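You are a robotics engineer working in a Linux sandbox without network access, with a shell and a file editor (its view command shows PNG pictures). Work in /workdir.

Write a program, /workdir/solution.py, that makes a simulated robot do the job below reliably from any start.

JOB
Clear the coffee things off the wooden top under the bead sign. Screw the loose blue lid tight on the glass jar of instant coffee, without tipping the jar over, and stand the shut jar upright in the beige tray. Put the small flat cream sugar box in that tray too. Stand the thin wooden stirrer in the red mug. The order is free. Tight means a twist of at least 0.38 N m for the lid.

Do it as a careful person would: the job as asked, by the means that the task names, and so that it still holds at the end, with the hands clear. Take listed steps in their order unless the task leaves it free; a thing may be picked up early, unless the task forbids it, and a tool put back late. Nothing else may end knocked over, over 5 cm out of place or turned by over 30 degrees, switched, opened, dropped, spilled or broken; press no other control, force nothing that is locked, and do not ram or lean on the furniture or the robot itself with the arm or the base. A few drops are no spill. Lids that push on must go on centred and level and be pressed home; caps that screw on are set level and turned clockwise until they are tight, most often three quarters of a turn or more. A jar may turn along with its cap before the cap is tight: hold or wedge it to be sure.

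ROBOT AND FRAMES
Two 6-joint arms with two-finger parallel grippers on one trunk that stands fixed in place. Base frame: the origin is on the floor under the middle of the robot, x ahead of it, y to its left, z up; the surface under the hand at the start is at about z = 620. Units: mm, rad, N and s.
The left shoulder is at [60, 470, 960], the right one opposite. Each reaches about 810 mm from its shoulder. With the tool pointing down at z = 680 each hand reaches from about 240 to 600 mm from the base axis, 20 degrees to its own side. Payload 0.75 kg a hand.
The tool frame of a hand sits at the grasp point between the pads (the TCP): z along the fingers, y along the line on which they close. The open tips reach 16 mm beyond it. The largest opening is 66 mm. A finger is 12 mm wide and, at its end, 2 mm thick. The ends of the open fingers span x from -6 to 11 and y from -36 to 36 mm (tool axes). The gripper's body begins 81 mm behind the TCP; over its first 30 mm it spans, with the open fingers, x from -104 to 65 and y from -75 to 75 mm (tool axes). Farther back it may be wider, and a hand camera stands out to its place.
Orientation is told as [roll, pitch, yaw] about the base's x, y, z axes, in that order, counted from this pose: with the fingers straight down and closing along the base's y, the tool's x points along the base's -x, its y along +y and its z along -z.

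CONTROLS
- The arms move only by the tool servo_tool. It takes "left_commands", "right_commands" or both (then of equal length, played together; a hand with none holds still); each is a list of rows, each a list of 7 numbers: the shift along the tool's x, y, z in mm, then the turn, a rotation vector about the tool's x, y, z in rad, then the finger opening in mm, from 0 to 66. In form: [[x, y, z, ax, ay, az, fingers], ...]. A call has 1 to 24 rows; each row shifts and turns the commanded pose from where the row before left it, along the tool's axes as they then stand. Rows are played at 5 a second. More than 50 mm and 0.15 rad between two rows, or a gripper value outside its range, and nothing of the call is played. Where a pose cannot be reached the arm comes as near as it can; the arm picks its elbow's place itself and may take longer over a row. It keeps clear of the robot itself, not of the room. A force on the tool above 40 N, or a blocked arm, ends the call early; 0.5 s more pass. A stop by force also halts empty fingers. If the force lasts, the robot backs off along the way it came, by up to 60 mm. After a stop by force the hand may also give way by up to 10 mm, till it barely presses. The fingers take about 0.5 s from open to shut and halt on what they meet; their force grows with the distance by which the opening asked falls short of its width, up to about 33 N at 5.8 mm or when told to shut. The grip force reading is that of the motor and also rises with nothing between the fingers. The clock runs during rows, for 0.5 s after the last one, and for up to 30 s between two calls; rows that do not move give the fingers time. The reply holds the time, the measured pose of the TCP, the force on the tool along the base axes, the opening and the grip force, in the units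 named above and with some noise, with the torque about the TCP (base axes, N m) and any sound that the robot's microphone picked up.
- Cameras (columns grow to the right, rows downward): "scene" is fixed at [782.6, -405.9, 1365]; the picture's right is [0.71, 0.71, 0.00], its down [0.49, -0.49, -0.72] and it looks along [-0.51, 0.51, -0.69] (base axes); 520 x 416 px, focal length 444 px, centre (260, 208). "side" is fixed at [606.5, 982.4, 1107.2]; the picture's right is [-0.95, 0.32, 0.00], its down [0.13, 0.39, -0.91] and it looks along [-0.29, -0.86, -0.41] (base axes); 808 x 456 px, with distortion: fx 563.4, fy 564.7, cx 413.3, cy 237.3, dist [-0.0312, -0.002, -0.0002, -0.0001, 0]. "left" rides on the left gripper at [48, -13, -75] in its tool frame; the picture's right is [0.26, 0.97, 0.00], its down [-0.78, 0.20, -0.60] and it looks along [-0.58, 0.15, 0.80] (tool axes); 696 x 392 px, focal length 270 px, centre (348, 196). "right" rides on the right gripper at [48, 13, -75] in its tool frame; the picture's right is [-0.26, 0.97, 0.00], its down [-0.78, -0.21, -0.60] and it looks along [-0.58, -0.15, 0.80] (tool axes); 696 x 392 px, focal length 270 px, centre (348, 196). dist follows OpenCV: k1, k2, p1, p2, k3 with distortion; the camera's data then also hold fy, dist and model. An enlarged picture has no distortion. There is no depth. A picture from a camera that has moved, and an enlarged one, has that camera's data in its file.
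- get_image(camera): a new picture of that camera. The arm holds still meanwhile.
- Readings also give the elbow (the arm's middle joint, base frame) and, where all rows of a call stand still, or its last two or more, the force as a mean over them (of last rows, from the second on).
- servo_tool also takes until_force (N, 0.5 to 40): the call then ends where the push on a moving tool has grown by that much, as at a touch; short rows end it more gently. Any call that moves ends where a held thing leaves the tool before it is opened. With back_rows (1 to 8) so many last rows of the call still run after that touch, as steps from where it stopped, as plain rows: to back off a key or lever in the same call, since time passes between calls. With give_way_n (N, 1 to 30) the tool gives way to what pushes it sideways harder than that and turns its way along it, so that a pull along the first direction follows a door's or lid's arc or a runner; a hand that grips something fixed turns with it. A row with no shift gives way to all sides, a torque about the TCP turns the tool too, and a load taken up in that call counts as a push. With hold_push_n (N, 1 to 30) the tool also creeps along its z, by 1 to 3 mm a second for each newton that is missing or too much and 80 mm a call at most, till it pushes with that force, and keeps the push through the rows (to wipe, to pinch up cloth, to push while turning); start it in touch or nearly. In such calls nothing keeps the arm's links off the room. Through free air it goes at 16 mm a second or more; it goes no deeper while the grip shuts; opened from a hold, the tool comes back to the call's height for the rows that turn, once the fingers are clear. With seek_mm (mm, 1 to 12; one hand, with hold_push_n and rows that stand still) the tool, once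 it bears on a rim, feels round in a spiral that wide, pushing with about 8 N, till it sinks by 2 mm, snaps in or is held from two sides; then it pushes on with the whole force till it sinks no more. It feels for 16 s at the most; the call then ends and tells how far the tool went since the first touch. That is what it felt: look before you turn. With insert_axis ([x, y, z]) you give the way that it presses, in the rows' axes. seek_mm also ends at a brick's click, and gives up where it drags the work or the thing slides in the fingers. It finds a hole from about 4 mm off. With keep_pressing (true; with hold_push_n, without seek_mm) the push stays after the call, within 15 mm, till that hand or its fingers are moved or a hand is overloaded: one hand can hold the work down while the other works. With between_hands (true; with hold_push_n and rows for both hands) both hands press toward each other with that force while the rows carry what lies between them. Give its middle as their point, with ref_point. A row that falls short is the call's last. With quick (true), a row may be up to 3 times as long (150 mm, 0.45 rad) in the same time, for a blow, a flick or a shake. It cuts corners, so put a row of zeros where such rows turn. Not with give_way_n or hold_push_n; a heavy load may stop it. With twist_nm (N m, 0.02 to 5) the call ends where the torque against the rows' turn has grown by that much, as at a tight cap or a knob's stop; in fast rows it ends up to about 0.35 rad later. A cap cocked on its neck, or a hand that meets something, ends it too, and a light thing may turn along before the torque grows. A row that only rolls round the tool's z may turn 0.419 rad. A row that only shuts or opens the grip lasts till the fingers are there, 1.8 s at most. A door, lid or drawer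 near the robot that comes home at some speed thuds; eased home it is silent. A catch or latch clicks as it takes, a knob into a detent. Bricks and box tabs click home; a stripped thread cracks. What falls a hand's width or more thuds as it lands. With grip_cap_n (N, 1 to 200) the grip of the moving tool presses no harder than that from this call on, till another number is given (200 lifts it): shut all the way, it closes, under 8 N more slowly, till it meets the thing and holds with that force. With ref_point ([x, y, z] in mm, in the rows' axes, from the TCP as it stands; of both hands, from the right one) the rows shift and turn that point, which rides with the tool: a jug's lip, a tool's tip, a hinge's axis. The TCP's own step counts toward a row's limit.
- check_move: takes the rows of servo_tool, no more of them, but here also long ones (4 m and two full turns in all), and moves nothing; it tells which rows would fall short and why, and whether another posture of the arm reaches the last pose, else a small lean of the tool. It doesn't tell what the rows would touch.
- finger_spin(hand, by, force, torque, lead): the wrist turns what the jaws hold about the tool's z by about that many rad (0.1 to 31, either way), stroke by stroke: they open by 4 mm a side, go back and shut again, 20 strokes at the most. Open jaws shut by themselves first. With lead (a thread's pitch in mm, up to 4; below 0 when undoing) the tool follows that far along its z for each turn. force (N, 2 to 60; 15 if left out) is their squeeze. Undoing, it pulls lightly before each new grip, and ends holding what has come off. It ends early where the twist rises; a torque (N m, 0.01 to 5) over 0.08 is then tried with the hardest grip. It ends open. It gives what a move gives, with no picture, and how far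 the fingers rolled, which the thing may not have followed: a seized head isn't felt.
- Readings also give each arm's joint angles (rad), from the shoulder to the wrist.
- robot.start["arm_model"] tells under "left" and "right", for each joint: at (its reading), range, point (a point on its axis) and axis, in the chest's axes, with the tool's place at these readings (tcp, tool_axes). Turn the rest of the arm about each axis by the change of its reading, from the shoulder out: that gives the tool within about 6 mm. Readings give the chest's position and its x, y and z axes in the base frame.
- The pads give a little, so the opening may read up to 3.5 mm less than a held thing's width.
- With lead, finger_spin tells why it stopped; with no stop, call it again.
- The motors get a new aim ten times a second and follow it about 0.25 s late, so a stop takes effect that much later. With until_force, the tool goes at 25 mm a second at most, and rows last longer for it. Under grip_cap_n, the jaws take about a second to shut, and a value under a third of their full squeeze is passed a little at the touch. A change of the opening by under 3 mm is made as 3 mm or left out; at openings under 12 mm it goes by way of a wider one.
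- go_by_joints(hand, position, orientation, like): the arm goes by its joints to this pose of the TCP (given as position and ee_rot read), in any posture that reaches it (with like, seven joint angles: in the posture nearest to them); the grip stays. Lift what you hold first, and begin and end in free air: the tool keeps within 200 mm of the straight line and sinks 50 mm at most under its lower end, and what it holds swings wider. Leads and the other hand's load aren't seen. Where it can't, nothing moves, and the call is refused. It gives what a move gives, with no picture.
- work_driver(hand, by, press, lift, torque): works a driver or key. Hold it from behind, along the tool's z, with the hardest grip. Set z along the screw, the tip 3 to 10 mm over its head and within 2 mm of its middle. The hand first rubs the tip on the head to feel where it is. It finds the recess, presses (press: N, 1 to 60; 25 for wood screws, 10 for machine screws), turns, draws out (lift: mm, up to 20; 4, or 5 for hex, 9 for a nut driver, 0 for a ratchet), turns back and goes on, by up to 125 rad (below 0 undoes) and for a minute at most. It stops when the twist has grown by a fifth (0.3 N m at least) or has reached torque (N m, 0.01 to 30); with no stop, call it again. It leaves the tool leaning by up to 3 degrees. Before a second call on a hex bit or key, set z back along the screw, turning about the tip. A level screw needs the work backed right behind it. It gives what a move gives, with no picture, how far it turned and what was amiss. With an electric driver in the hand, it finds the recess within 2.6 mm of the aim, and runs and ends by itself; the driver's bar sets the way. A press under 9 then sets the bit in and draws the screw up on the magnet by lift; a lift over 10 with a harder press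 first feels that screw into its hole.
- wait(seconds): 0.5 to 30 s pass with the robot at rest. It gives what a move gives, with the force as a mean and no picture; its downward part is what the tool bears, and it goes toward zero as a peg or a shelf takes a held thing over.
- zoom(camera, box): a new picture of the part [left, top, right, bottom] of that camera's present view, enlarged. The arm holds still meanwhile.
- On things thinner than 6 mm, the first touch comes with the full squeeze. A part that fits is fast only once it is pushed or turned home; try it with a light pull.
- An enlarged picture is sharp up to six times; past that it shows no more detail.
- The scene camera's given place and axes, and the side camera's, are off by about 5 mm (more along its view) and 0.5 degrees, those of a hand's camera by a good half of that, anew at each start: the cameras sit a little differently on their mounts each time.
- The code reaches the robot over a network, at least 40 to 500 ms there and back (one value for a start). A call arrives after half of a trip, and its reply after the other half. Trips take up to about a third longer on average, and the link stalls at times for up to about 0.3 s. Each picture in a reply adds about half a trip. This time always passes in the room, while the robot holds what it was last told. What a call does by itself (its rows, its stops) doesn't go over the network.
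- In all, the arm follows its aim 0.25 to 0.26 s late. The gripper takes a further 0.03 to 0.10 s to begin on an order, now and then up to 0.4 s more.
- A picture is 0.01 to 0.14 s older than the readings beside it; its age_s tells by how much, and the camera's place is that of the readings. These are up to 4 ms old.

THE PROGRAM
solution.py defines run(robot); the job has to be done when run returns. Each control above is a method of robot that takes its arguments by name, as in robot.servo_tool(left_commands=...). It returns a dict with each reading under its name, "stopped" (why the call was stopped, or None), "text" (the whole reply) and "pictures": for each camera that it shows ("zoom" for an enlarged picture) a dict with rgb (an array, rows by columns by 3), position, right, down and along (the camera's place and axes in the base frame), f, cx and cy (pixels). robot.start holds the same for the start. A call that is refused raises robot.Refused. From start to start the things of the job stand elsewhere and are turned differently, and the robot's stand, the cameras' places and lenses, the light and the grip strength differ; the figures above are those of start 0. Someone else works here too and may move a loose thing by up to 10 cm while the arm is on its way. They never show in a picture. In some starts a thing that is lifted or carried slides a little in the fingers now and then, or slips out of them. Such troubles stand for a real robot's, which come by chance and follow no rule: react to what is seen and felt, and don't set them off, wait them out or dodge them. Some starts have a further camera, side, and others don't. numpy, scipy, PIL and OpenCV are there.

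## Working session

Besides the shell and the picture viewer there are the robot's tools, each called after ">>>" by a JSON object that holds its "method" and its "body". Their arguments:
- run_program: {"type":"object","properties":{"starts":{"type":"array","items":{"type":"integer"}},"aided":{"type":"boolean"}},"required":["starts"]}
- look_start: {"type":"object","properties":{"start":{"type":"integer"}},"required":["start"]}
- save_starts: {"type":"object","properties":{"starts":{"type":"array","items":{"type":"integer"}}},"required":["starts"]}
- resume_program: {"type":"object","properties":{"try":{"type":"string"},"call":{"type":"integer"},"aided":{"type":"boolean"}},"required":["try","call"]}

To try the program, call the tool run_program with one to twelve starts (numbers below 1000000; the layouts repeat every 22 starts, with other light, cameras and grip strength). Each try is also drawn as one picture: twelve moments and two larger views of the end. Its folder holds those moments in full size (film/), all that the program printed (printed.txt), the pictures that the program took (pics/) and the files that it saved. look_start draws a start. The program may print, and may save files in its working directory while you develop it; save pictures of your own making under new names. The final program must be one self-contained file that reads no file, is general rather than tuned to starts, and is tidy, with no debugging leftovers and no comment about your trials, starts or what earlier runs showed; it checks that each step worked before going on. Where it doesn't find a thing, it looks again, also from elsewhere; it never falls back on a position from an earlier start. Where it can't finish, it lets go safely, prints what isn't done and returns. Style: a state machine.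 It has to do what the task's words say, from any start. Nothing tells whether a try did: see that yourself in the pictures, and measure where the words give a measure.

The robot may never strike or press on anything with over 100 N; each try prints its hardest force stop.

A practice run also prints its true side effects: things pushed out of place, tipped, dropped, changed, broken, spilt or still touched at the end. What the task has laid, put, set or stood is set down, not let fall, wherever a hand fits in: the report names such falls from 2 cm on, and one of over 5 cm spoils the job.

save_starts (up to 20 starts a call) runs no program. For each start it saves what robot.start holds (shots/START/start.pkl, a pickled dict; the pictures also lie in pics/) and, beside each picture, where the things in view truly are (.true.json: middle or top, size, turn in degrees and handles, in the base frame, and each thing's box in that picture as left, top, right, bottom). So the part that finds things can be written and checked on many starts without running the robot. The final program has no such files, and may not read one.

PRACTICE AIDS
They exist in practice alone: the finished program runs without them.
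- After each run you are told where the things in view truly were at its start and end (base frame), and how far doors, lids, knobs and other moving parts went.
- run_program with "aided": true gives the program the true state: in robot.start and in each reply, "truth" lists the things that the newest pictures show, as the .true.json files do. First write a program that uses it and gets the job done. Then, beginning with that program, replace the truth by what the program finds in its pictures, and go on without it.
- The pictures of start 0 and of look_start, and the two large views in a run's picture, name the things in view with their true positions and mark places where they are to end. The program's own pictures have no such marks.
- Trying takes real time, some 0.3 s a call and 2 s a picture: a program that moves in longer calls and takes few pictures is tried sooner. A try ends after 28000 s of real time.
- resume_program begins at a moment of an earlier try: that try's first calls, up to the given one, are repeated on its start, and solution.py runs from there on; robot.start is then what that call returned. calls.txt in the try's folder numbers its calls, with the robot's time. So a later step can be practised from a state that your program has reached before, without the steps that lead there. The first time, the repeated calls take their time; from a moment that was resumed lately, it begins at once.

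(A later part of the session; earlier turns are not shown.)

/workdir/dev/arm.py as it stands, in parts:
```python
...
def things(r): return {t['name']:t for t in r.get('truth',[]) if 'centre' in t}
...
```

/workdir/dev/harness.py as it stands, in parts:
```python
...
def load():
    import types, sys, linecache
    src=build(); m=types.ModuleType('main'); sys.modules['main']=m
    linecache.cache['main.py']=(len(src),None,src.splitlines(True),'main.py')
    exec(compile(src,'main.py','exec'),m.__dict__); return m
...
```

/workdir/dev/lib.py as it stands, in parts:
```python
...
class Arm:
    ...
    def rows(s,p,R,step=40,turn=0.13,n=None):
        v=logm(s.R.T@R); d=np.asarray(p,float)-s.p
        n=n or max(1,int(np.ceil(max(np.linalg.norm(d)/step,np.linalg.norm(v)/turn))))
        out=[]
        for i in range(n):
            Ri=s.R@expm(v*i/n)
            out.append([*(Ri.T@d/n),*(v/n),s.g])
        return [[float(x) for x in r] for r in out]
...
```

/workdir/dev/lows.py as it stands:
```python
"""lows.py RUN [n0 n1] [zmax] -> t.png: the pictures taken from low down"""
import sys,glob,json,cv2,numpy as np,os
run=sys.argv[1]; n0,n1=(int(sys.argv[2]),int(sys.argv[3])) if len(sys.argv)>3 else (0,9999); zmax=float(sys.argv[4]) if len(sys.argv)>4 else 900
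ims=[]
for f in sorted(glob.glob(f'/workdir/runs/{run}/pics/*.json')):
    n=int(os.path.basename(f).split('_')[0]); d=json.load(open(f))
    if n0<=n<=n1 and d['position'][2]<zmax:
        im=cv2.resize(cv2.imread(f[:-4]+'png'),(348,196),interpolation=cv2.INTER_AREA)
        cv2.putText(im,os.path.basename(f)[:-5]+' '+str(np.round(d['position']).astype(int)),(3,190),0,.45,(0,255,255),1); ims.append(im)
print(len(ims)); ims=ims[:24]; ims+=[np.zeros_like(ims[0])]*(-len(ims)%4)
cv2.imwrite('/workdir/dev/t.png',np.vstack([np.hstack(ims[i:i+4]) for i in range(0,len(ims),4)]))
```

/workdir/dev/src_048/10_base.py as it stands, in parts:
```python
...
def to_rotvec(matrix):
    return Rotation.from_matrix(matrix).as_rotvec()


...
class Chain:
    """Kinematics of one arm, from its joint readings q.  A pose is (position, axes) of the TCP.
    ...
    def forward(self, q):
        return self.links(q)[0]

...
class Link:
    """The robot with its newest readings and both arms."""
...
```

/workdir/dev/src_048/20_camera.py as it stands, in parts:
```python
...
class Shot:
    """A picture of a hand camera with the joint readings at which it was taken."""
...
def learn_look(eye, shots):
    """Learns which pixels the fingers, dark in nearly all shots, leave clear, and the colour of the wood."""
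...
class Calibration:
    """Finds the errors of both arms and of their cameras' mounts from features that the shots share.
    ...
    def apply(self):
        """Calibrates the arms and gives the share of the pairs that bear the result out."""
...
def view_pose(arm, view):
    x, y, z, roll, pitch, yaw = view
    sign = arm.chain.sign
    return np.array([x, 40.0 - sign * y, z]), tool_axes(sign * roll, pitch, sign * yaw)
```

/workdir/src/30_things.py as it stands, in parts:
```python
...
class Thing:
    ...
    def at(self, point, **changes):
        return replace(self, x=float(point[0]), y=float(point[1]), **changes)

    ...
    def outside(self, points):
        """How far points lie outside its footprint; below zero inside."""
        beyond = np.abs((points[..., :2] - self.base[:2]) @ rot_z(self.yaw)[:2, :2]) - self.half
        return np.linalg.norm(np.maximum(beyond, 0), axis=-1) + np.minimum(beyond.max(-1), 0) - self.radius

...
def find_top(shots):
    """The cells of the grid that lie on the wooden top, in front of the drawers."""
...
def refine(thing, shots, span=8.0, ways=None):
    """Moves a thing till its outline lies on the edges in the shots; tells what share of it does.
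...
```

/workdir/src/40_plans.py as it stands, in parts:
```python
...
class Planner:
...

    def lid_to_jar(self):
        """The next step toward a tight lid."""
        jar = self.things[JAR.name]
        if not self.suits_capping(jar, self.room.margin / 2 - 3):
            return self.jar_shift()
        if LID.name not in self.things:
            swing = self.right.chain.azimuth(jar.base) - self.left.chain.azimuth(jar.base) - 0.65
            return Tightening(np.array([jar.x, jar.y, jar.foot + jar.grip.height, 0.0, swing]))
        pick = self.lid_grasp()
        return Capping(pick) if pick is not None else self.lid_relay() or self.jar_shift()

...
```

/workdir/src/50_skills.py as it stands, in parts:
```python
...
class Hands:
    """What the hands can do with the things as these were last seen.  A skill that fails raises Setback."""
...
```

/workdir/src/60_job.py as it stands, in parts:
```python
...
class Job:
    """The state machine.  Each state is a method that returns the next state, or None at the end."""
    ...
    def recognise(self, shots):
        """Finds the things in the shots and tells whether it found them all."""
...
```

View /workdir/dev/t.png

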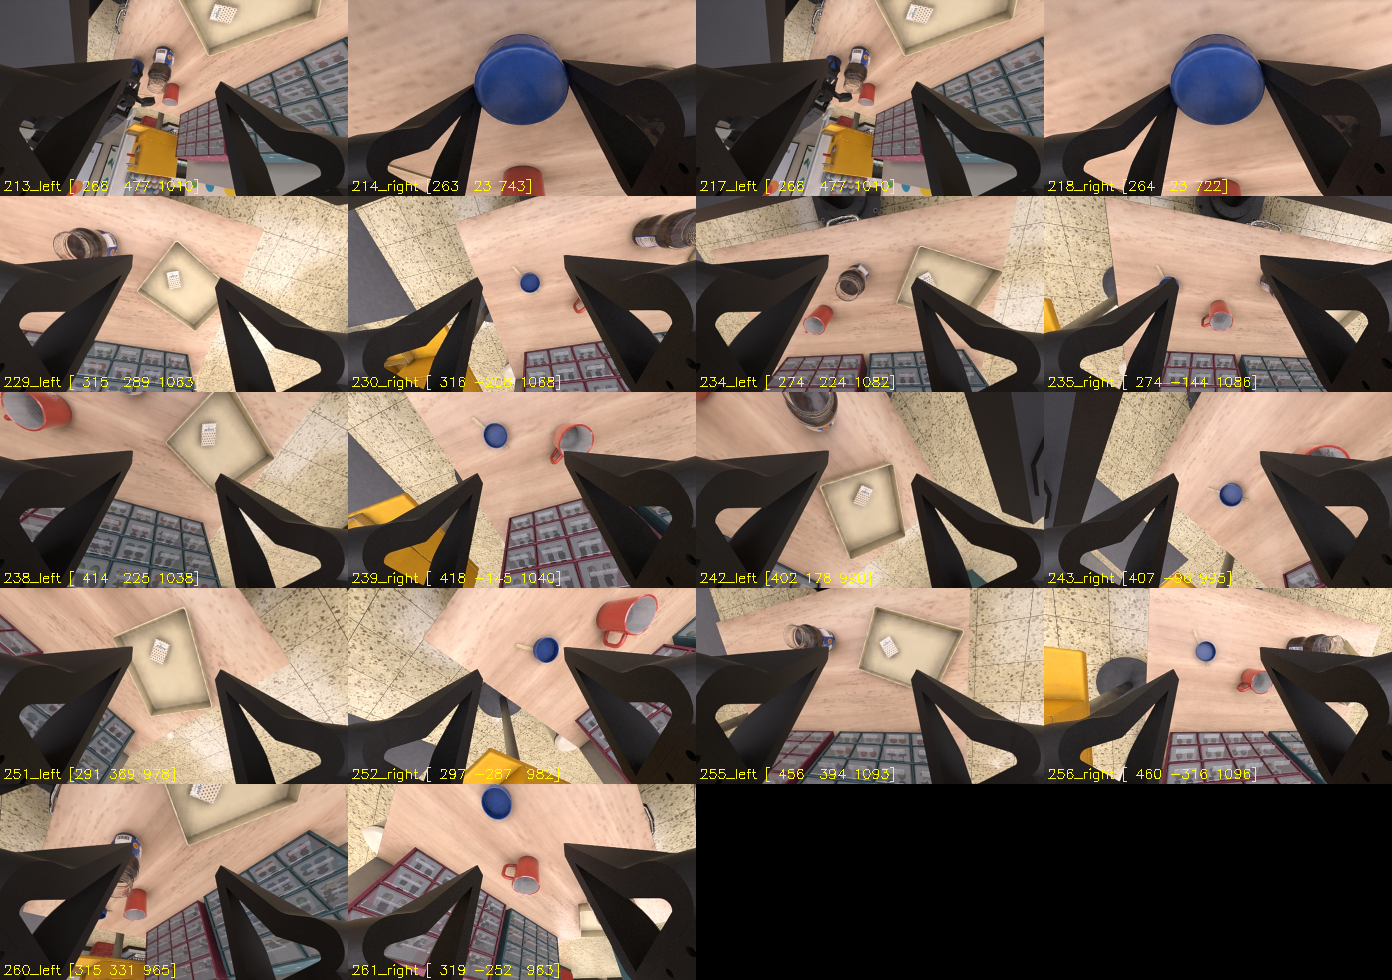

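View /workdir/runs/050_start50/film/05_232s.png

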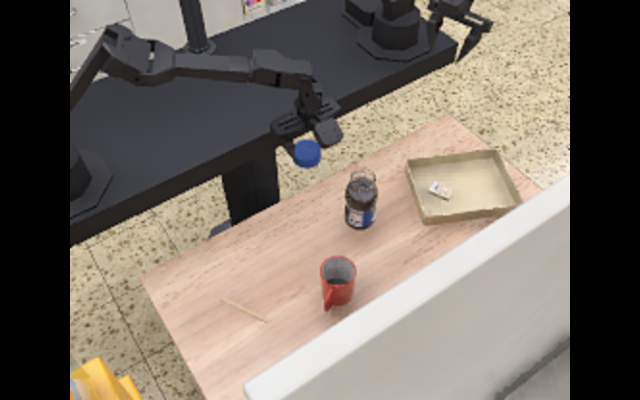

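```bash
cd /workdir; cat dev/exp.py; cat dev/e_pivot.py | head -50; cat dev/build.py; cat dev/trace.py
```

```text
"""Set-up for experiments resumed from a recorded run: calibrated job, truth at hand, log in log.txt."""
import sys; sys.path.insert(0,'/workdir/dev')
import survey, harness, numpy as np, cv2, contextlib, traceback
M=survey.M
def setup(robot,run):
    link,shots,T=survey.load(run); rob=harness.Robot(robot); rob.truth={**T,**rob.truth}
    J=M.Job.__new__(M.Job); J.__init__(harness.Robot(None,run))
    link.robot,link.reply=rob,rob.start
    J.link=link; J.hands=M.Hands(link); J.top=M.find_top(shots)
    for a in link.arms: a.command=a.read_pose()
    return J,rob
def main(robot,run,fn):
    cv2.setNumThreads(1)
    with open('log.txt','w',buffering=1) as f, contextlib.redirect_stdout(f):
        try: fn(*setup(robot,run))
        except Exception: traceback.print_exc(file=f)
    print(open('log.txt').read().splitlines()[-1][:200])
from exp import *
def fn(J,rob):
    J.tight=True; H=J.hands; J.set_down={'sugar box'}
    J.survey(); J.decide(); p=J.plan; a=p.arm
    def show(t):
        a.shoot(); j=rob.truth['coffee jar']; print(t,'stance',a.stance().round(1),'w',a.width(),'jar',j['centre'],j['tilt'],'lid',rob.truth['lid']['centre'],'tray',rob.truth['finished work tray']['centre'],a.reading('force'))
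    show('start')
    seen,pick=H.take(a,p.thing,p.pick); show('taken')
    a.load=-3
    for h in (40,80,120,150,178):
        a.move(M.raised(pick,h),step=8); show(h)
    for f in (22,15,11,8,6):
        a.grip(0,f); a.play([],rest=3); show('f%d'%f)
    a.grip(0,200); show('full')
    H.set_down(a,p.thing,p.place); show('down'); H.withdraw(a); J.survey(); show('end')
"""Writes the self-contained solution.py (build.py) or the recording wrapper (build.py dev)."""
import sys, harness, re
if sys.argv[1:]: src="import sys; sys.path.insert(0,'/workdir/dev')\nimport harness\ndef run(robot):\n    harness.main(robot)\n"
else:
    src=''.join(l for l in harness.build().splitlines(True) if not l.rstrip().endswith('# DEV'))
    compile(src,'solution.py','exec')
    for i,l in enumerate(src.splitlines(),1):
        if len(l)>120: print('long',i,l)
open('/workdir/solution.py','w').write(src); print(len(src.splitlines()),'lines')
"""trace.py RUN t0 t1 name...: calls with the true places of the named things"""
import sys; sys.path.insert(0,'/workdir/dev')
import harness, numpy as np
run,a,b=sys.argv[1],float(sys.argv[2]),float(sys.argv[3]); t=0; last={}
for i,(n,kw,r) in enumerate(harness.records(run)):
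    if isinstance(r,dict) and 'time_s' in r: t=r['time_s']
    ch=''
    if isinstance(r,dict):
        for x in r.get('truth') or []:
            if 'centre' in x and any(k in x['name'] for k in sys.argv[4:]):
                v=(x['centre'],x.get('yaw'),x.get('tilt'))
                if last.get(x['name'])!=v: ch+=f" {x['name']} {v}"
                last[x['name']]=v
    if a<=t<=b:
        side=kw.get('camera') or kw.get('hand') or next((k[:-9] for k in kw if k.endswith('_commands')),'left')
        if n=='get_image' or isinstance(r,str): print(i,t,n,side,r if isinstance(r,str) else '',ch)
        elif n!='start': print(i,t,n[:5],side,len(kw.get(side+'_commands',[])),r[side+'_position'],r[side+'_force'],r[side+'_grip_width'],(r['stopped'] or '')[:100],ch)
```

```bash
cd /workdir; for f in runs/04[4-9]_start*/log.txt; do awk -v f=$(basename $(dirname $f)) '/^STEP/{s=$3" "$5; if($5=="Transfer"){s=$3" "$(NF-8)$(NF-7)$(NF-6)}} /width/{printf "%s:%s ", s, $2} END{print f}' $f; done | sed 's/lid_to_jar //g; s/box_to_tray[^ ]* [^ ]* //g; s/stirrer_to_mug [^ ]* //g' | cut -c1-220 | tail -32
```

```text
0.]leftjar:57.7 Capping:64.1 Tightening:63.2 044_start0
0.]leftjar:57.5 -0.38]leftlid:63.5 Capping:64.0 Tightening:63.2 jar_to_tray leftjar58:63.2 044_start1
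leftjar18:59.5 ]leftjar:59.3 ]leftjar:59.3 ]rightlid:64.8 Capping:64.6 Tightening:63.5 jar_to_tray leftjar58:63.5 044_start10
leftjar18:59.2 leftjar18:59.2 leftjar18:59.2 ]leftjar:59.2 044_start11
0.]leftjar:58.9 0.38]rightlid:63.5 Capping:63.5 Tightening:63.5 jar_to_tray leftjar58:63.5 044_start15
0.]leftjar:58.2 0.]leftjar:58.0 0.38]leftlid:63.2 Capping:63.7 Tightening:64.2 Tightening:63.4 Tightening:64.2 jar_to_tray leftjar58:63.2 044_start3
-0.38]leftjar:57.8 ]leftlid:63.2 Capping:64.2 Tightening:64.8 jar_to_tray leftjar58:64.8 044_start5
0.]leftjar:58.8 0.]leftjar:58.9 ]leftlid:63.3 Capping:64.3 Tightening:63.4 jar_to_tray leftjar58:63.8 044_start6
0.]leftjar:58.2 0.38]rightlid:64.5 Capping:64.5 Tightening:63.5 Tightening:64.5 Tightening:64.5 jar_to_tray leftjar58:64.2 044_start7
0.]leftjar:57.4 0.38]leftlid:63.4 Capping:63.2 Tightening:63.2 Tightening:63.2 Tightening:63.9 jar_to_tray leftjar58:63.4 044_start8
leftjar18:57.5 0.]leftjar:57.4 0.38]rightlid:63.8 Capping:63.4 Tightening:63.7 Tightening:64.0 ]leftjar:63.2 box_relay rightsugarbox:59.3 044_start9
Tightening:64.0 Tightening:63.8 Tightening:63.8 Tightening:63.5 045_start7
:63.8 046_start7
047_start7
]leftjar:57.8 ]leftjar:57.4 Capping:64.3 Tightening:63.2 jar_to_tray leftjar58:64.0 048_start12
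]leftjar:59.0 0.38]leftlid:63.2 Capping:63.0 Tightening:64.5 jar_to_tray leftjar58:64.0 048_start13
]leftjar:59.4 0.38]leftlid:63.3 -0.76]leftlid:63.9 Capping:63.9 Tightening:64.5 jar_to_tray leftjar58:63.3 048_start14
0.]leftjar:57.8 ]leftlid:63.1 Capping:63.1 Tightening:64.6 jar_to_tray leftjar58:63.2 048_start16
leftjar34:58.7 ]rightlid:64.1 Capping:63.1 Tightening:64.3 jar_to_tray leftjar58:64.3 048_start17
]leftjar:57.6 Capping:64.3 Tightening:63.4 jar_to_tray leftjar58:64.0 jar_to_tray leftjar58:63.4 048_start18
]leftjar:57.4 0.38]rightlid:64.3 Capping:64.2 Tightening:63.1 jar_to_tray leftjar58:64.5 048_start19
0.]leftjar:57.4 ]rightlid:64.6 Capping:64.6 Tightening:63.4 jar_to_tray leftjar58:64.1 048_start2
0.]leftjar:59.2 ]leftlid:63.2 Capping:64.4 Tightening:63.6 jar_to_tray leftjar58:64.4 048_start20
]leftjar:58.9 ]rightlid:64.2 Capping:63.2 Tightening:64.2 jar_to_tray leftjar58:64.0 box_relay sugarbox18:41.8 048_start21
jar_upright leftjar177.37037037037044:64.5 049_start14
```

```bash
cd /workdir; cp solution.py dev/solution_050.py
cat > solution.py <<'E'
import numpy as np
def run(robot):
    def show(t,r):
        p=robot.get_image(camera='right'); l=[x for x in p.get('truth') or [] if x['name']=='lid']
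        print(t,r['right_position'],r['right_ee_rot'],r['right_grip_width'],r['right_grip_force'],r['right_force'],[(x['centre'],x.get('yaw'),x.get('tilt')) for x in l])
    show('start',robot.wait(seconds=.5))
    show('open',robot.servo_tool(right_commands=[[0,0,0,0,0,0,66]]*3,grip_cap_n=200))
    for i in range(4):
        show('up',robot.servo_tool(right_commands=[[0,0,-8,0,0,0,66]]))
E
```

```text
(no output)
```

>>> {"method": "resume_program", "body": {"try": "050_start50", "call": 189, "aided": true}}

```text
start 50: the program ran to its end; ended at 233 s after 12 calls; force stops 0; side effects: none; picture: runs/051_start50/film.png
truly, at the start (base frame, mm): coffee jar middle [373.0, 69.0, 701.0], turned 120.0 degrees; wooden stirrer middle [443.0, -253.0, 622.0], turned -151.0 degrees; staff mug0 top [523.0, -54.0, 626.0], turned -56.0 degrees; finished work tray top [461.0, 395.0, 622.0], turned -115.0 degrees; sugar box middle [485.0, 128.0, 626.0], turned 1.0 degrees; lid middle [310.0, -40.0, 633.0], turned -90.0 degrees; mug middle [533.0, -70.0, 668.0], turned -56.0 degrees; finished work tray middle [461.0, 395.0, 640.0], turned -115.0 degrees; star charm middle [785.0, 265.0, 853.0], turned 148.0 degrees; button middle [787.0, 327.0, 853.0], turned -105.0 degrees; star charm middle [787.0, 229.0, 853.0], turned -88.0 degrees; button middle [787.0, 361.0, 853.0], turned 131.0 degrees; round bead middle [787.0, 167.0, 860.0], turned 165.0 degrees; round bead middle [787.0, 424.0, 860.0], turned -122.0 degrees; round bead middle [787.0, 133.0, 860.0], turned -71.0 degrees; round bead middle [787.0, 327.0, 787.0], turned -173.0 degrees
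truly, at the end (base frame, mm): coffee jar middle [383.0, 117.0, 701.0], turned 124.0 degrees; wooden stirrer middle [443.0, -253.0, 622.0], turned -151.0 degrees; staff mug0 top [523.0, -54.0, 626.0], turned -56.0 degrees; finished work tray top [461.0, 395.0, 622.0], turned -115.0 degrees; sugar box middle [438.0, 346.0, 630.0], turned -66.0 degrees; lid middle [312.0, 0.0, 638.0], turned -131.0 degrees; mug middle [533.0, -70.0, 668.0], turned -56.0 degrees; top plan chest drawer middle [509.0, 80.0, 532.0], slid to 0.0 (shut 0.0, open 613.0); second plan chest drawer middle [509.0, 80.0, 431.0], slid to -0.0 (shut 0.0, open 613.0); finished work tray middle [461.0, 395.0, 640.0], turned -115.0 degrees
truly, parts that move: capsule machine crank turns from 0 (shut) to 1110 (open) degrees: 0 at the start, 0 to 0 on the way, 0 at the end; top plan chest drawer slides from 0 (shut) to 613 (open) mm: 0 at the start, 0 to 0 on the way, 0 at the end; second plan chest drawer slides from 0 (shut) to 613 (open) mm: -0 at the start, -0 to -0 on the way, -0 at the end
start [309.5, 13.6, 646.6] [0.063, 0.019, -0.043] 63.0 33.0 [-10.4, -16.4, 8.4] [([312.0, 9.0, 633.0], -131.0, 0)]
open [309.6, 13.2, 645.7] [0.061, 0.019, -0.044] 66.0 0.1 [-10.5, -19.1, 8.0] [([313.0, 9.0, 633.0], -131.0, 0)]
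up [309.2, 12.5, 645.3] [0.058, 0.023, -0.044] 66.0 0.0 [3.6, 9.3, -4.1] [([313.0, 9.0, 633.0], -131.0, 0)]
up [307.7, 7.1, 642.9] [0.042, 0.03, -0.046] 66.0 0.1 [8.9, 18.7, -12.0] [([312.0, 3.0, 633.0], -130.0, 0)]
up [307.5, 5.6, 649.1] [0.04, 0.032, -0.045] 66.0 0.2 [9.1, 19.2, -12.6] [([312.0, 1.0, 633.0], -130.0, 0)]
up [307.3, 4.6, 657.0] [0.038, 0.032, -0.045] 66.0 0.1 [10.2, 19.1, -13.1] [([312.0, 0.0, 638.0], -131.0, 1)]
```

```bash
cd /workdir; cp dev/solution_050.py solution.py; for s in 45 47 48 49 51 52 53 54 55 59; do echo "$s: $(cut -c1-110 runs/050_start$s/printed.txt | tr '\n' '|')"; done; rm -f dev/t.png; python3 dev/lows.py 050_start54 0 9999 860
```

```text
45: Setback: the left arm was stopped: stopped in row 4 (left hand): the held thing left the tool; the commanded p|Setback: the left arm was stopped: stopped in row 7 (left hand): the held thing left the tool; the commanded p|Setback: the right arm was stopped: stopped in row 5 (right hand): the held thing left the tool; the commanded|The job is done.|
47: Setback: the sugar box is not where it was expected.|The job is done.|
48: Setback: the sugar box is not where it was expected.|The job is done.|
49: The job is done.|
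51: The job is done.|
52: The job is done.|
53: The job is done.|
54: Setback: the sugar box is not where it was expected.|Setback: the sugar box is not where it was expected.|The job is done.|
55: Setback: the left arm was stopped: stopped in row 6 (left hand): the held thing left the tool; the commanded p|The job is done.|
59: Setback: the left arm was stopped: stopped in row 1 (left hand): the held thing left the tool; the commanded p|The job is done.|
26
```

View /workdir/dev/t.png

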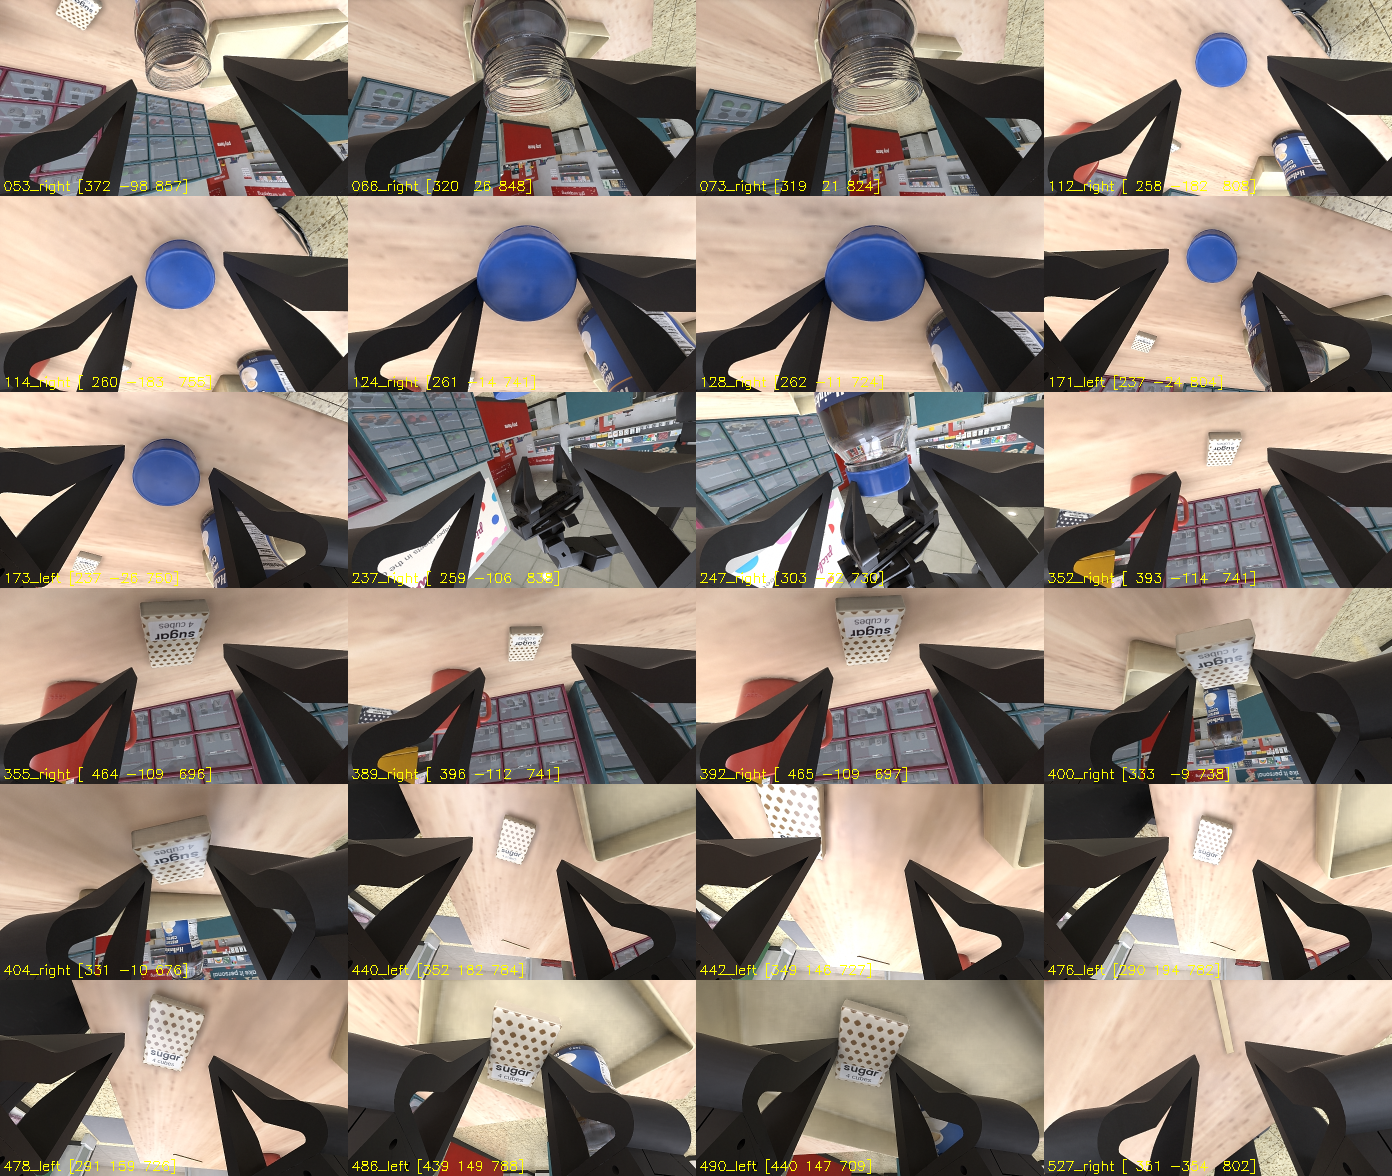

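```bash
cd /workdir; cat dev/survey.py | head -40; cat runs/050_start54/pics/355_right.json; ls runs/050_start54/pics | head -8; cat dev/surveys.py | head -40
```

```text
import sys; sys.path.insert(0,'/workdir/dev')
import harness, numpy as np, pickle, os, time
np.set_printoptions(precision=2,suppress=True,linewidth=200)
M=harness.load()
def load(run,fresh=False):
    robot=harness.Robot(None,run); link=M.Link(robot); shots=[]
    for n,kw,r in robot.old[1:]:
        robot.note(r)
        if n=='get_image': shots.append(M.Shot(getattr(link,kw['camera']).eye,harness.unpack(r)['pictures'][kw['camera']]))
        else: link.reply=r
        if len(shots)==16: break
    for arm in link.arms: M.learn_look(arm.eye,[s for s in shots if s.eye is arm.eye])
    f=f'/workdir/runs/{run}/cal.pkl'
    if fresh or not os.path.exists(f):
        t=time.time(); C=M.Calibration(link.arms,shots); share=C.apply(); print(run,'pairs',len(C.pairs),'share %.2f'%share,'t %.1f'%(time.time()-t))
        for a in link.arms: print('   ',a.side,(a.chain.offset*1e3).round(1),(a.chain.shoulder-a.stated.shoulder).round(1),(a.chain.stand[:2,2]*1e3).round(0),a.eye.error[:3].round(1),(a.eye.error[3:]*1e3).round(1))
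        pickle.dump(C.unknowns,open(f,'wb'))
    for arm,p in zip(link.arms,pickle.load(open(f,'rb')).reshape(2,-1)): arm.chain,arm.eye.error=M.Chain(arm.side,p[:11]),p[11:]
    return link,shots,robot.truth
if __name__=='__main__':
    for s in range(11): load(f'039_start{s}',True)
{"position": [464.1, -109.0, 695.5], "right": [0.4021, 0.8948, 0.1945], "down": [0.2883, -0.3254, 0.9006], "along": [0.8691, -0.306, -0.3888], "f": 270.2, "cx": 348.0, "cy": 196.0, "age_s": 0.048}000_left.json
000_left.png
000_right.json
000_right.png
000_scene.json
000_scene.png
000_side.json
000_side.png
"""All surveys (groups of 8 or 16 shots at the VIEWS) of recorded runs, with the truth at that time."""
from rec import *
def groups(R):
    out=[]; cur=[]
    for i,(n,kw,r) in enumerate(R.rec):
        if n!='get_image' or isinstance(r,str): continue
        R.at(i); arm=getattr(R.link,kw['camera']); p=arm.pose()
        d=[np.linalg.norm(p[0]-M.view_pose(arm,v)[0])+100*np.linalg.norm(M.to_rotvec(p[1].T@M.view_pose(arm,v)[1])) for v in M.VIEWS]
        k=int(np.argmin(d))
        if d[k]>40: continue
        if k==0 and kw['camera']=='left':
            cur=[]; out.append(cur)
        cur.append(i)
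    return [g for g in out if len(g)>=8]
if __name__=='__main__':
    for run in sys.argv[1:]:
        R=Run(run)
        for g in groups(R):
            T=R.truth(g[-1]); R.at(g[0])
            print(run,g[0],len(g),R.link.reply['time_s'],' '.join(f"{n.split()[-1]}{np.round(t['centre']).astype(int).tolist()}".replace(' ','') for n,t in T.items() if n in NAMES.values()))
```

```bash
cd /workdir; cat > dev/unrec.py <<'E'
"""Rebuilds a run from its pictures alone: calibration, surveys and the close looks that followed them."""
import sys; sys.path.insert(0,'/workdir/dev')
import harness, numpy as np, pickle, os, glob, json, cv2, io, contextlib, dataclasses
np.set_printoptions(precision=2,suppress=True,linewidth=200); cv2.setNumThreads(1)
M=harness.load()
START=pickle.load(open('/workdir/shots/0/start.pkl','rb'))
class Fake:
    start=START
def pic(f,rgb=True):
    d={k:np.array(v) if isinstance(v,list) else v for k,v in json.load(open(f)).items()}
    d['rgb']=cv2.imread(f[:-4]+'png')[...,::-1].copy() if rgb else None; return d
class U:
    def __init__(s,run):
        s.run=run; s.dir=f'/workdir/runs/{run}'; s.link=M.Link(Fake)
        s.files=sorted((int(os.path.basename(f).split('_')[0]),f) for f in glob.glob(s.dir+'/pics/*_left.json')+glob.glob(s.dir+'/pics/*_right.json'))
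        s.files=dict(x for x in s.files if x[0]>0); s.ns=list(s.files)
        first=[s.shot(n) for n in s.ns[:16]]
        for arm in s.link.arms: M.learn_look(arm.eye,[x for x in first if x.eye is arm.eye])
        f=s.dir+'/cal.pkl'
        if not os.path.exists(f):
            C=M.Calibration(s.link.arms,first); C.apply(); pickle.dump(C.unknowns,open(f,'wb'))
        for arm,p in zip(s.link.arms,pickle.load(open(f,'rb')).reshape(2,-1)): arm.chain,arm.eye.error=M.Chain(arm.side,p[:11]),p[11:]
        s.first=first
    def shot(s,n,rgb=True):
        f=s.files[n]; return M.Shot(getattr(s.link,f[:-5].split('_')[-1]).eye,pic(f,rgb))
    def pose(s,n):
        sh=s.shot(n,False); return sh.eye.arm.chain.forward(sh.joints)
    def groups(s):
        out=[]
        for n in s.ns:
            arm=s.shot(n,False).eye.arm; p=s.pose(n)
            d=[np.linalg.norm(p[0]-M.view_pose(arm,v)[0])+100*np.linalg.norm(M.to_rotvec(p[1].T@M.view_pose(arm,v)[1])) for v in M.VIEWS]
            k=int(np.argmin(d))
            if d[k]>45: continue
            if k==0 and arm.side=='left': out.append([])
            if out: out[-1].append(n)
        return [g for g in out if len(g)>=8]
    def job(s):
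        J=M.Job(Fake); J.link=s.link; J.hands=M.Hands(s.link); J.top=M.find_top(s.first); return J
    def surveys(s):
        """[(picture numbers, {name:(height,x,y,foot,yaw)})]"""
        f=s.dir+'/surveys.pkl'
        if not os.path.exists(f):
            J=s.job(); out=[]
            for g in s.groups():
                with contextlib.redirect_stdout(io.StringIO()): J.recognise([s.shot(n) for n in g])
                out.append((g,{k:(t.height,t.x,t.y,t.foot,t.yaw) for k,t in J.things.items()}))
            pickle.dump(out,open(f,'wb'))
        return pickle.load(open(f,'rb'))
    def looks(s,kind):
        """(picture number, thing as surveyed) for the two close looks before each grasp of that kind"""
        S=s.surveys()
        for (g,T),end in zip(S,[g[0] for g,_ in S[1:]]+[1e9]):
            if kind.name not in T: continue
            h,x,y,foot,yaw=T[kind.name]; t=kind.at((x,y),foot=foot,yaw=yaw); got=0
            for n in [n for n in s.ns if g[-1]<n<end][:8]:
                p=s.pose(n)
                if got<2 and p[0][2]<foot+kind.height+125 and np.linalg.norm(p[0]-t.top)<(165 if got==0 else 95) and kind.at((x,y),yaw=yaw).outside(p[0]+p[1][:,2]*((p[0][2]-foot-kind.height/2)/-p[1][2,2]))<35: got+=1; yield n,t
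if __name__=='__main__':
    for run in sys.argv[1:]:
        u=U(run); print(run,len(u.surveys()),[n for n,_ in u.looks(M.BOX)],[n for n,_ in u.looks(M.STIRRER)],flush=True)
E
ls runs | grep -E '^0(48|50)_' > /tmp/l; (sed -n '1~2p' /tmp/l | xargs timeout 560 python3 dev/unrec.py > /tmp/o1 2>&1 &) ; sed -n '2~2p' /tmp/l | xargs timeout 560 python3 dev/unrec.py > /tmp/o2 2>&1; cat /tmp/o1 /tmp/o2 | cut -c1-150
```

```text
048_start12 8 [76, 78] []
048_start14 9 [52, 55] [468, 470]
048_start17 8 [362, 364] [411, 414]
048_start19 8 [51, 53] [406, 408]
048_start20 8 [50, 52] [384, 386]
050_start44 19 [50, 52] [389, 391, 427, 429, 465, 467, 502, 504, 539, 542, 577, 579, 614, 616, 651, 653, 688, 690, 725, 727, 762, 764, 799, 801]
050_start47 9 [52, 55, 95, 97] [449, 451]
050_start49 8 [50, 52] [389, 391]
050_start51 8 [50, 52] [389, 391]
050_start53 8 [347, 349] [398, 400]
050_start55 10 [397, 399, 450, 452] [501, 503]
048_start13 8 [50, 52] [395, 397]
048_start16 8 [52, 55] [407, 409]
048_start18 8 [50, 52] [386, 388]
048_start2 8 [51, 53] [392, 394]
048_start21 9 [338, 340, 389, 392] [439, 441]
050_start45 13 [488, 490, 537, 539, 586, 588] [638, 640]
050_start48 10 [340, 342, 392, 394, 429, 431] [480, 482]
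050_start50 16 [50, 52, 92, 94] [310, 312, 822, 824]
050_start52 8 [51, 53] [392, 394]
050_start54 11 [352, 355, 389, 392, 440, 442, 476, 478] [527, 529]
050_start59 9 [351, 353, 404, 406] [455, 457]
```

```bash
cd /workdir; cat > dev/t_look.py <<'E'
"""Close looks at box and stirrer with several edge ratings: quality and shift from the surveyed place."""
from unrec import *
R=M.ramp
def cream(a,b): return lambda l,r,y: R(r,-.03,-.09)*R(y,-.01,-.05)*R(y,-.25,-.15)*R(l,a,b)
def straw(a,b):
    def f(l,r,y):
        st=(128+500*np.minimum(1.5*y,y-r)).clip(0,255).astype(np.uint8)
        return R(st.astype(np.float32)-cv2.medianBlur(st,71),10,35)*R(l,a,b)
    return f
V={'box':(M.BOX,[(cream(-.2,0),0),(cream(-.5,-.25),0),(cream(-.7,-.4),0),(cream(-1.1,-.8),12)]),'st':(M.STIRRER,[(straw(-.4,-.2),4),(straw(-1.1,-.8),4)])}
kind,vs=V[sys.argv[1]]; rows=[]
for run in open('/tmp/l').read().split():
    u=U(run)
    for n,t in list(u.looks(kind))[:8]:
        sh=u.shot(n); o=[]
        for f,d in vs:
            q,s=M.refine(dataclasses.replace(t,look=dataclasses.replace(t.look,edge=f,depth=d)),[sh],12)
            ax=u.pose(n)[1][:,1]; dd=s.base-t.base
            o+=[q,dd@ax,dd@np.cross(ax,M.UP),np.degrees(s.yaw-t.yaw)]
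        rows.append(o)
        if min(o[::4])<.6 or np.abs(o[1::4]+o[2::4]).max()>3.5: print(run[4:],n,' | '.join('%.2f %4.1f %4.1f %4.1f'%tuple(o[i:i+4]) for i in range(0,len(o),4)))
A=np.array(rows); ok=A[:,::4].max(1)>.5; print(len(A),'median',np.median(A[ok],0).round(2)); print('p10 q',np.percentile(A[ok][:,::4],10,axis=0),'min',A[ok][:,::4].min(0)); print('sd',A[ok].std(0))
E
(python3 dev/t_look.py st > /tmp/o1 2>&1 &); python3 dev/t_look.py box; sleep 3; cat /tmp/o1
```

```text
start12 76 0.97 -0.6  0.3  0.4 | 0.97 -0.7  0.1  0.0 | 0.97 -0.7  0.1  0.0 | 0.68 -0.2  8.5  0.0
start12 78 0.47 -0.4 -0.2  0.4 | 0.66 -0.4 -0.9  0.4 | 0.67 -0.4 -0.9  0.4 | 0.44 -0.5  7.3  0.7
start13 50 0.91 -0.4 -1.0  0.4 | 0.92 -0.4 -1.0  0.4 | 0.92 -0.4 -1.0  0.4 | 0.58 -0.3 11.3  0.0
start13 52 0.50 -1.0 -0.8  0.4 | 0.68 -1.0 -0.8  0.4 | 0.68 -1.0 -0.8  0.4 | 0.39 -1.1 -1.0  1.1
start16 52 0.90 -0.8 -0.6  0.0 | 0.90 -0.8 -0.6  0.0 | 0.90 -0.8 -0.6  0.0 | 0.60 -1.3  7.7 -0.7
start16 55 0.78 -0.9 -0.1  0.0 | 0.79 -0.8 -0.4  0.0 | 0.79 -0.8 -0.4  0.0 | 0.50 -0.9  7.1 -0.4
start17 362 0.95 -0.4 -0.2 -0.4 | 0.95 -0.4 -0.2 -0.4 | 0.95 -0.4 -0.2 -0.4 | 0.61 -0.7  8.6 -0.7
start17 364 0.68 -0.1 -0.3  0.0 | 0.78 -0.5 -0.5 -0.4 | 0.77 -0.2 -0.6 -0.4 | 0.44 -0.2 -0.6  0.0
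start18 50 0.93  0.1 -0.2  0.0 | 0.93  0.1 -0.2  0.0 | 0.93  0.1 -0.2  0.0 | 0.57  0.1  0.3  0.0
start18 52 0.76  0.0 -0.5  0.0 | 0.78 -0.2 -0.6  0.0 | 0.78 -0.2 -0.6  0.0 | 0.46 -0.2 -0.1 -0.7
start19 51 0.98  0.0  0.3 -0.4 | 0.98  0.0  0.0 -0.4 | 0.98  0.0  0.0 -0.4 | 0.69 -0.1  8.5 -0.4
start19 53 0.68 -0.0 -0.3  0.0 | 0.79  0.1 -0.8 -0.7 | 0.78  0.1 -0.8 -0.7 | 0.54  0.1  8.0  0.0
start2 51 0.97 -0.6 -0.3  0.4 | 0.97 -0.6 -0.3  0.4 | 0.97 -0.6 -0.3  0.4 | 0.53 -0.3  7.3  0.0
start2 53 0.73 -0.1 -0.5  0.4 | 0.76  0.0 -0.7  0.7 | 0.76  0.0 -0.7  0.7 | 0.38  1.0  5.1  0.7
start21 338 0.91 -0.6 -0.7  0.4 | 0.92 -0.4 -0.9  0.7 | 0.92 -0.4 -0.9  0.7 | 0.43 -0.8 -1.2  0.4
start21 340 0.72 -0.8 -0.8  0.7 | 0.77 -0.8 -1.2  0.7 | 0.77 -0.8 -1.2  0.7 | 0.38 -1.0 -1.3  1.1
start44 50 0.97  0.6 -1.5  0.0 | 0.97  0.6 -1.5  0.0 | 0.97  0.6 -1.5  0.0 | 0.61  0.7 11.7  0.7
start44 52 0.61 -0.2 -1.2 -0.7 | 0.70  0.1 -1.4 -0.4 | 0.70  0.1 -1.4 -0.4 | 0.35  0.0 -1.6 -0.4
start45 488 0.89 -0.2  0.4  0.7 | 0.94 -0.1  0.2  0.7 | 0.94 -0.2  0.4  0.7 | 0.58 -0.1  6.7  1.1
start45 490 0.55 -0.5 -0.0  0.7 | 0.67 -0.5 -0.0  0.4 | 0.71 -0.5 -0.0  0.7 | 0.37 -0.5  5.1  0.4
start45 537 0.94 -0.1  0.2  0.7 | 0.93  0.0  0.0  0.7 | 0.93  0.0  0.0  0.7 | 0.68 -0.0  6.0  0.4
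start45 539 0.47 -0.4 -0.3  0.0 | 0.66 -0.2 -0.4  0.4 | 0.67 -0.2 -0.4  0.4 | 0.47 -0.2  4.5  0.4
start47 52 0.99 -0.0 -0.7 -0.4 | 0.99 -0.0 -0.7 -0.4 | 0.99 -0.0 -0.7 -0.4 | 0.64 -0.5  5.1 -0.7
start47 55 0.02 13.4  4.2 15.0 | 0.01 13.2  6.7 11.4 | 0.01 13.2  6.7 11.4 | 0.01 12.3  2.5 11.8
start48 340 0.95  0.0  0.0 -1.1 | 0.95  0.0  0.0 -1.1 | 0.95  0.0  0.0 -1.1 | 0.50 -0.4 10.4 -0.4
start48 342 0.78 -0.3 -0.2 -0.7 | 0.83  0.0  0.0 -1.1 | 0.83  0.0  0.0 -1.1 | 0.46 -1.0  8.3 -0.7
start48 394 0.02 -12.9 -2.6 12.9 | 0.02 -12.9 -2.6 12.9 | 0.02 -12.9 -2.6 12.9 | 0.01 -13.2 -3.2 14.3
start49 50 0.97 -0.3  0.6  0.0 | 0.99 -0.2  0.4  0.0 | 0.99 -0.2  0.4  0.0 | 0.70 -0.5 12.3  0.4
start49 52 0.57 -0.5 -0.5  0.4 | 0.75 -0.1 -0.8 -0.4 | 0.75 -0.1 -0.8 -0.4 | 0.53 -0.3  8.7 -0.4
start50 52 0.08 -14.7 -11.1 19.3 | 0.02 -9.3 -5.8  0.0 | 0.02 -9.3 -5.8  0.0 | 0.02 -6.4 -3.6  6.8
start51 50 0.93  0.2 -0.9  0.0 | 0.92  0.3 -1.1  0.0 | 0.92  0.3 -1.1  0.0 | 0.57 -1.0  8.1  0.4
start51 52 0.71 -0.1 -1.3  0.4 | 0.74 -0.4 -1.7  0.0 | 0.74 -0.4 -1.7  0.0 | 0.47 -1.2  6.8  0.0
start52 51 0.97  0.7 -0.9 -0.4 | 0.97  0.7 -0.9 -0.4 | 0.97  0.7 -0.9 -0.4 | 0.51  1.3 12.8 -0.7
start52 53 0.76  0.8 -0.8 -1.4 | 0.80  0.9 -1.3 -1.4 | 0.81  0.9 -1.3 -1.4 | 0.37  1.0 11.3 -1.1
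start53 349 0.68 -0.7  0.5  0.0 | 0.72 -0.7  0.5  0.0 | 0.72 -0.7  0.5  0.0 | 0.54 -0.7  0.5  0.0
start54 355 0.30  0.4 -0.5  0.0 | 0.49  0.4 -0.2  0.0 | 0.53  0.4 -0.2  0.0 | 0.43 -3.5 14.1  0.7
start54 389 0.95 -0.3  1.5  0.0 | 0.95 -0.3  1.3  0.0 | 0.95 -0.3  1.3  0.0 | 0.53  0.4  1.4  1.4
start54 392 0.42  0.0  0.2  0.7 | 0.55  0.2  0.2  0.4 | 0.55  0.2  0.2  0.4 | 0.44 -3.7 13.9  0.0
start54 440 1.00 -0.0 -0.2  0.0 | 1.00 -0.2 -0.2  0.0 | 1.00 -0.2 -0.2  0.0 | 0.76 -0.5  5.2  0.0
start54 442 0.17 -10.5 -8.0  5.4 | 0.17 -10.5 -8.0  5.4 | 0.17 -10.5 -8.0  5.4 | 0.18 -10.3 -8.3  4.6
start54 478 0.74  0.2 -0.5 -0.7 | 0.77  0.1 -0.9 -0.4 | 0.77  0.1 -0.9 -0.4 | 0.60 -0.1  4.1 -0.4
start55 397 0.93 -0.9  0.7  0.7 | 0.93 -0.9  0.7  0.7 | 0.93 -0.9  0.7  0.7 | 0.38 -1.3  0.4  0.0
start55 399 0.45 -1.1  0.1  0.4 | 0.55 -1.1  0.1  0.4 | 0.55 -1.1  0.1  0.4 | 0.23  0.5  1.3 -3.6
start59 351 0.95 -0.4  0.6  0.0 | 0.95 -0.4  0.6  0.0 | 0.95 -0.4  0.6  0.0 | 0.51 -0.3  1.7  1.4
start59 353 0.81 -0.6  0.2  0.4 | 0.82 -0.5 -0.0  0.4 | 0.82 -0.5 -0.0  0.4 | 0.50 -1.7 15.0  0.4
68 median [ 0.9  -0.18 -0.21  0.    0.92 -0.18 -0.23  0.    0.92 -0.19 -0.23  0.    0.6  -0.25  2.5   0.  ]
p10 q [0.56 0.68 0.7  0.39] min [0.3  0.49 0.53 0.23]
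sd [0.18 0.44 0.65 0.45 0.13 0.45 0.71 0.46 0.12 0.45 0.71 0.47 0.14 0.85 4.61 0.72]
start21 439 1.00 -0.6 -6.0 -0.4 | 1.00 -0.6 -6.0 -0.4
start21 441 1.00 -0.5 -6.6 -0.4 | 1.00 -0.3 -6.7 -0.4
start44 389 0.84 -0.4 14.0  0.2 | 1.00 -0.7  0.2  0.2
start44 391 0.18 -0.6 -11.5  0.8 | 0.68 -0.9  0.1  0.2
start44 427 0.89 -0.6  8.6  0.2 | 1.00 -0.5  0.2  0.0
start44 429 0.13 -0.0  6.9  0.8 | 0.78 -0.7  0.4  0.2
start44 465 0.90 -0.7  6.0  0.2 | 1.00 -0.6 -0.9  0.0
start44 467 0.27 -0.3  0.9  0.4 | 0.82 -0.6 -0.5 -0.2
start44 504 0.22 -0.3  9.4  0.0 | 0.92 -0.9  2.4 -0.2
start49 391 0.70  3.2 -7.6 -0.6 | 0.97  3.0 14.2 -0.2
start50 310 0.33 -0.6  2.8 -0.2 | 0.34 -0.6  2.8 -0.2
start50 312 0.34 -0.4 -14.7 -0.6 | 0.34 -0.4 -7.2 -0.2
start59 457 0.74 -0.0 14.3 -0.2 | 1.00 -0.0 -0.4 -0.2
50 median [ 1.   -0.29  0.01  0.    1.   -0.3   0.14  0.  ]
p10 q [0.73 0.94] min [0.13 0.68]
sd [0.22 0.77 4.38 0.3  0.07 0.75 2.56 0.2 ]
```

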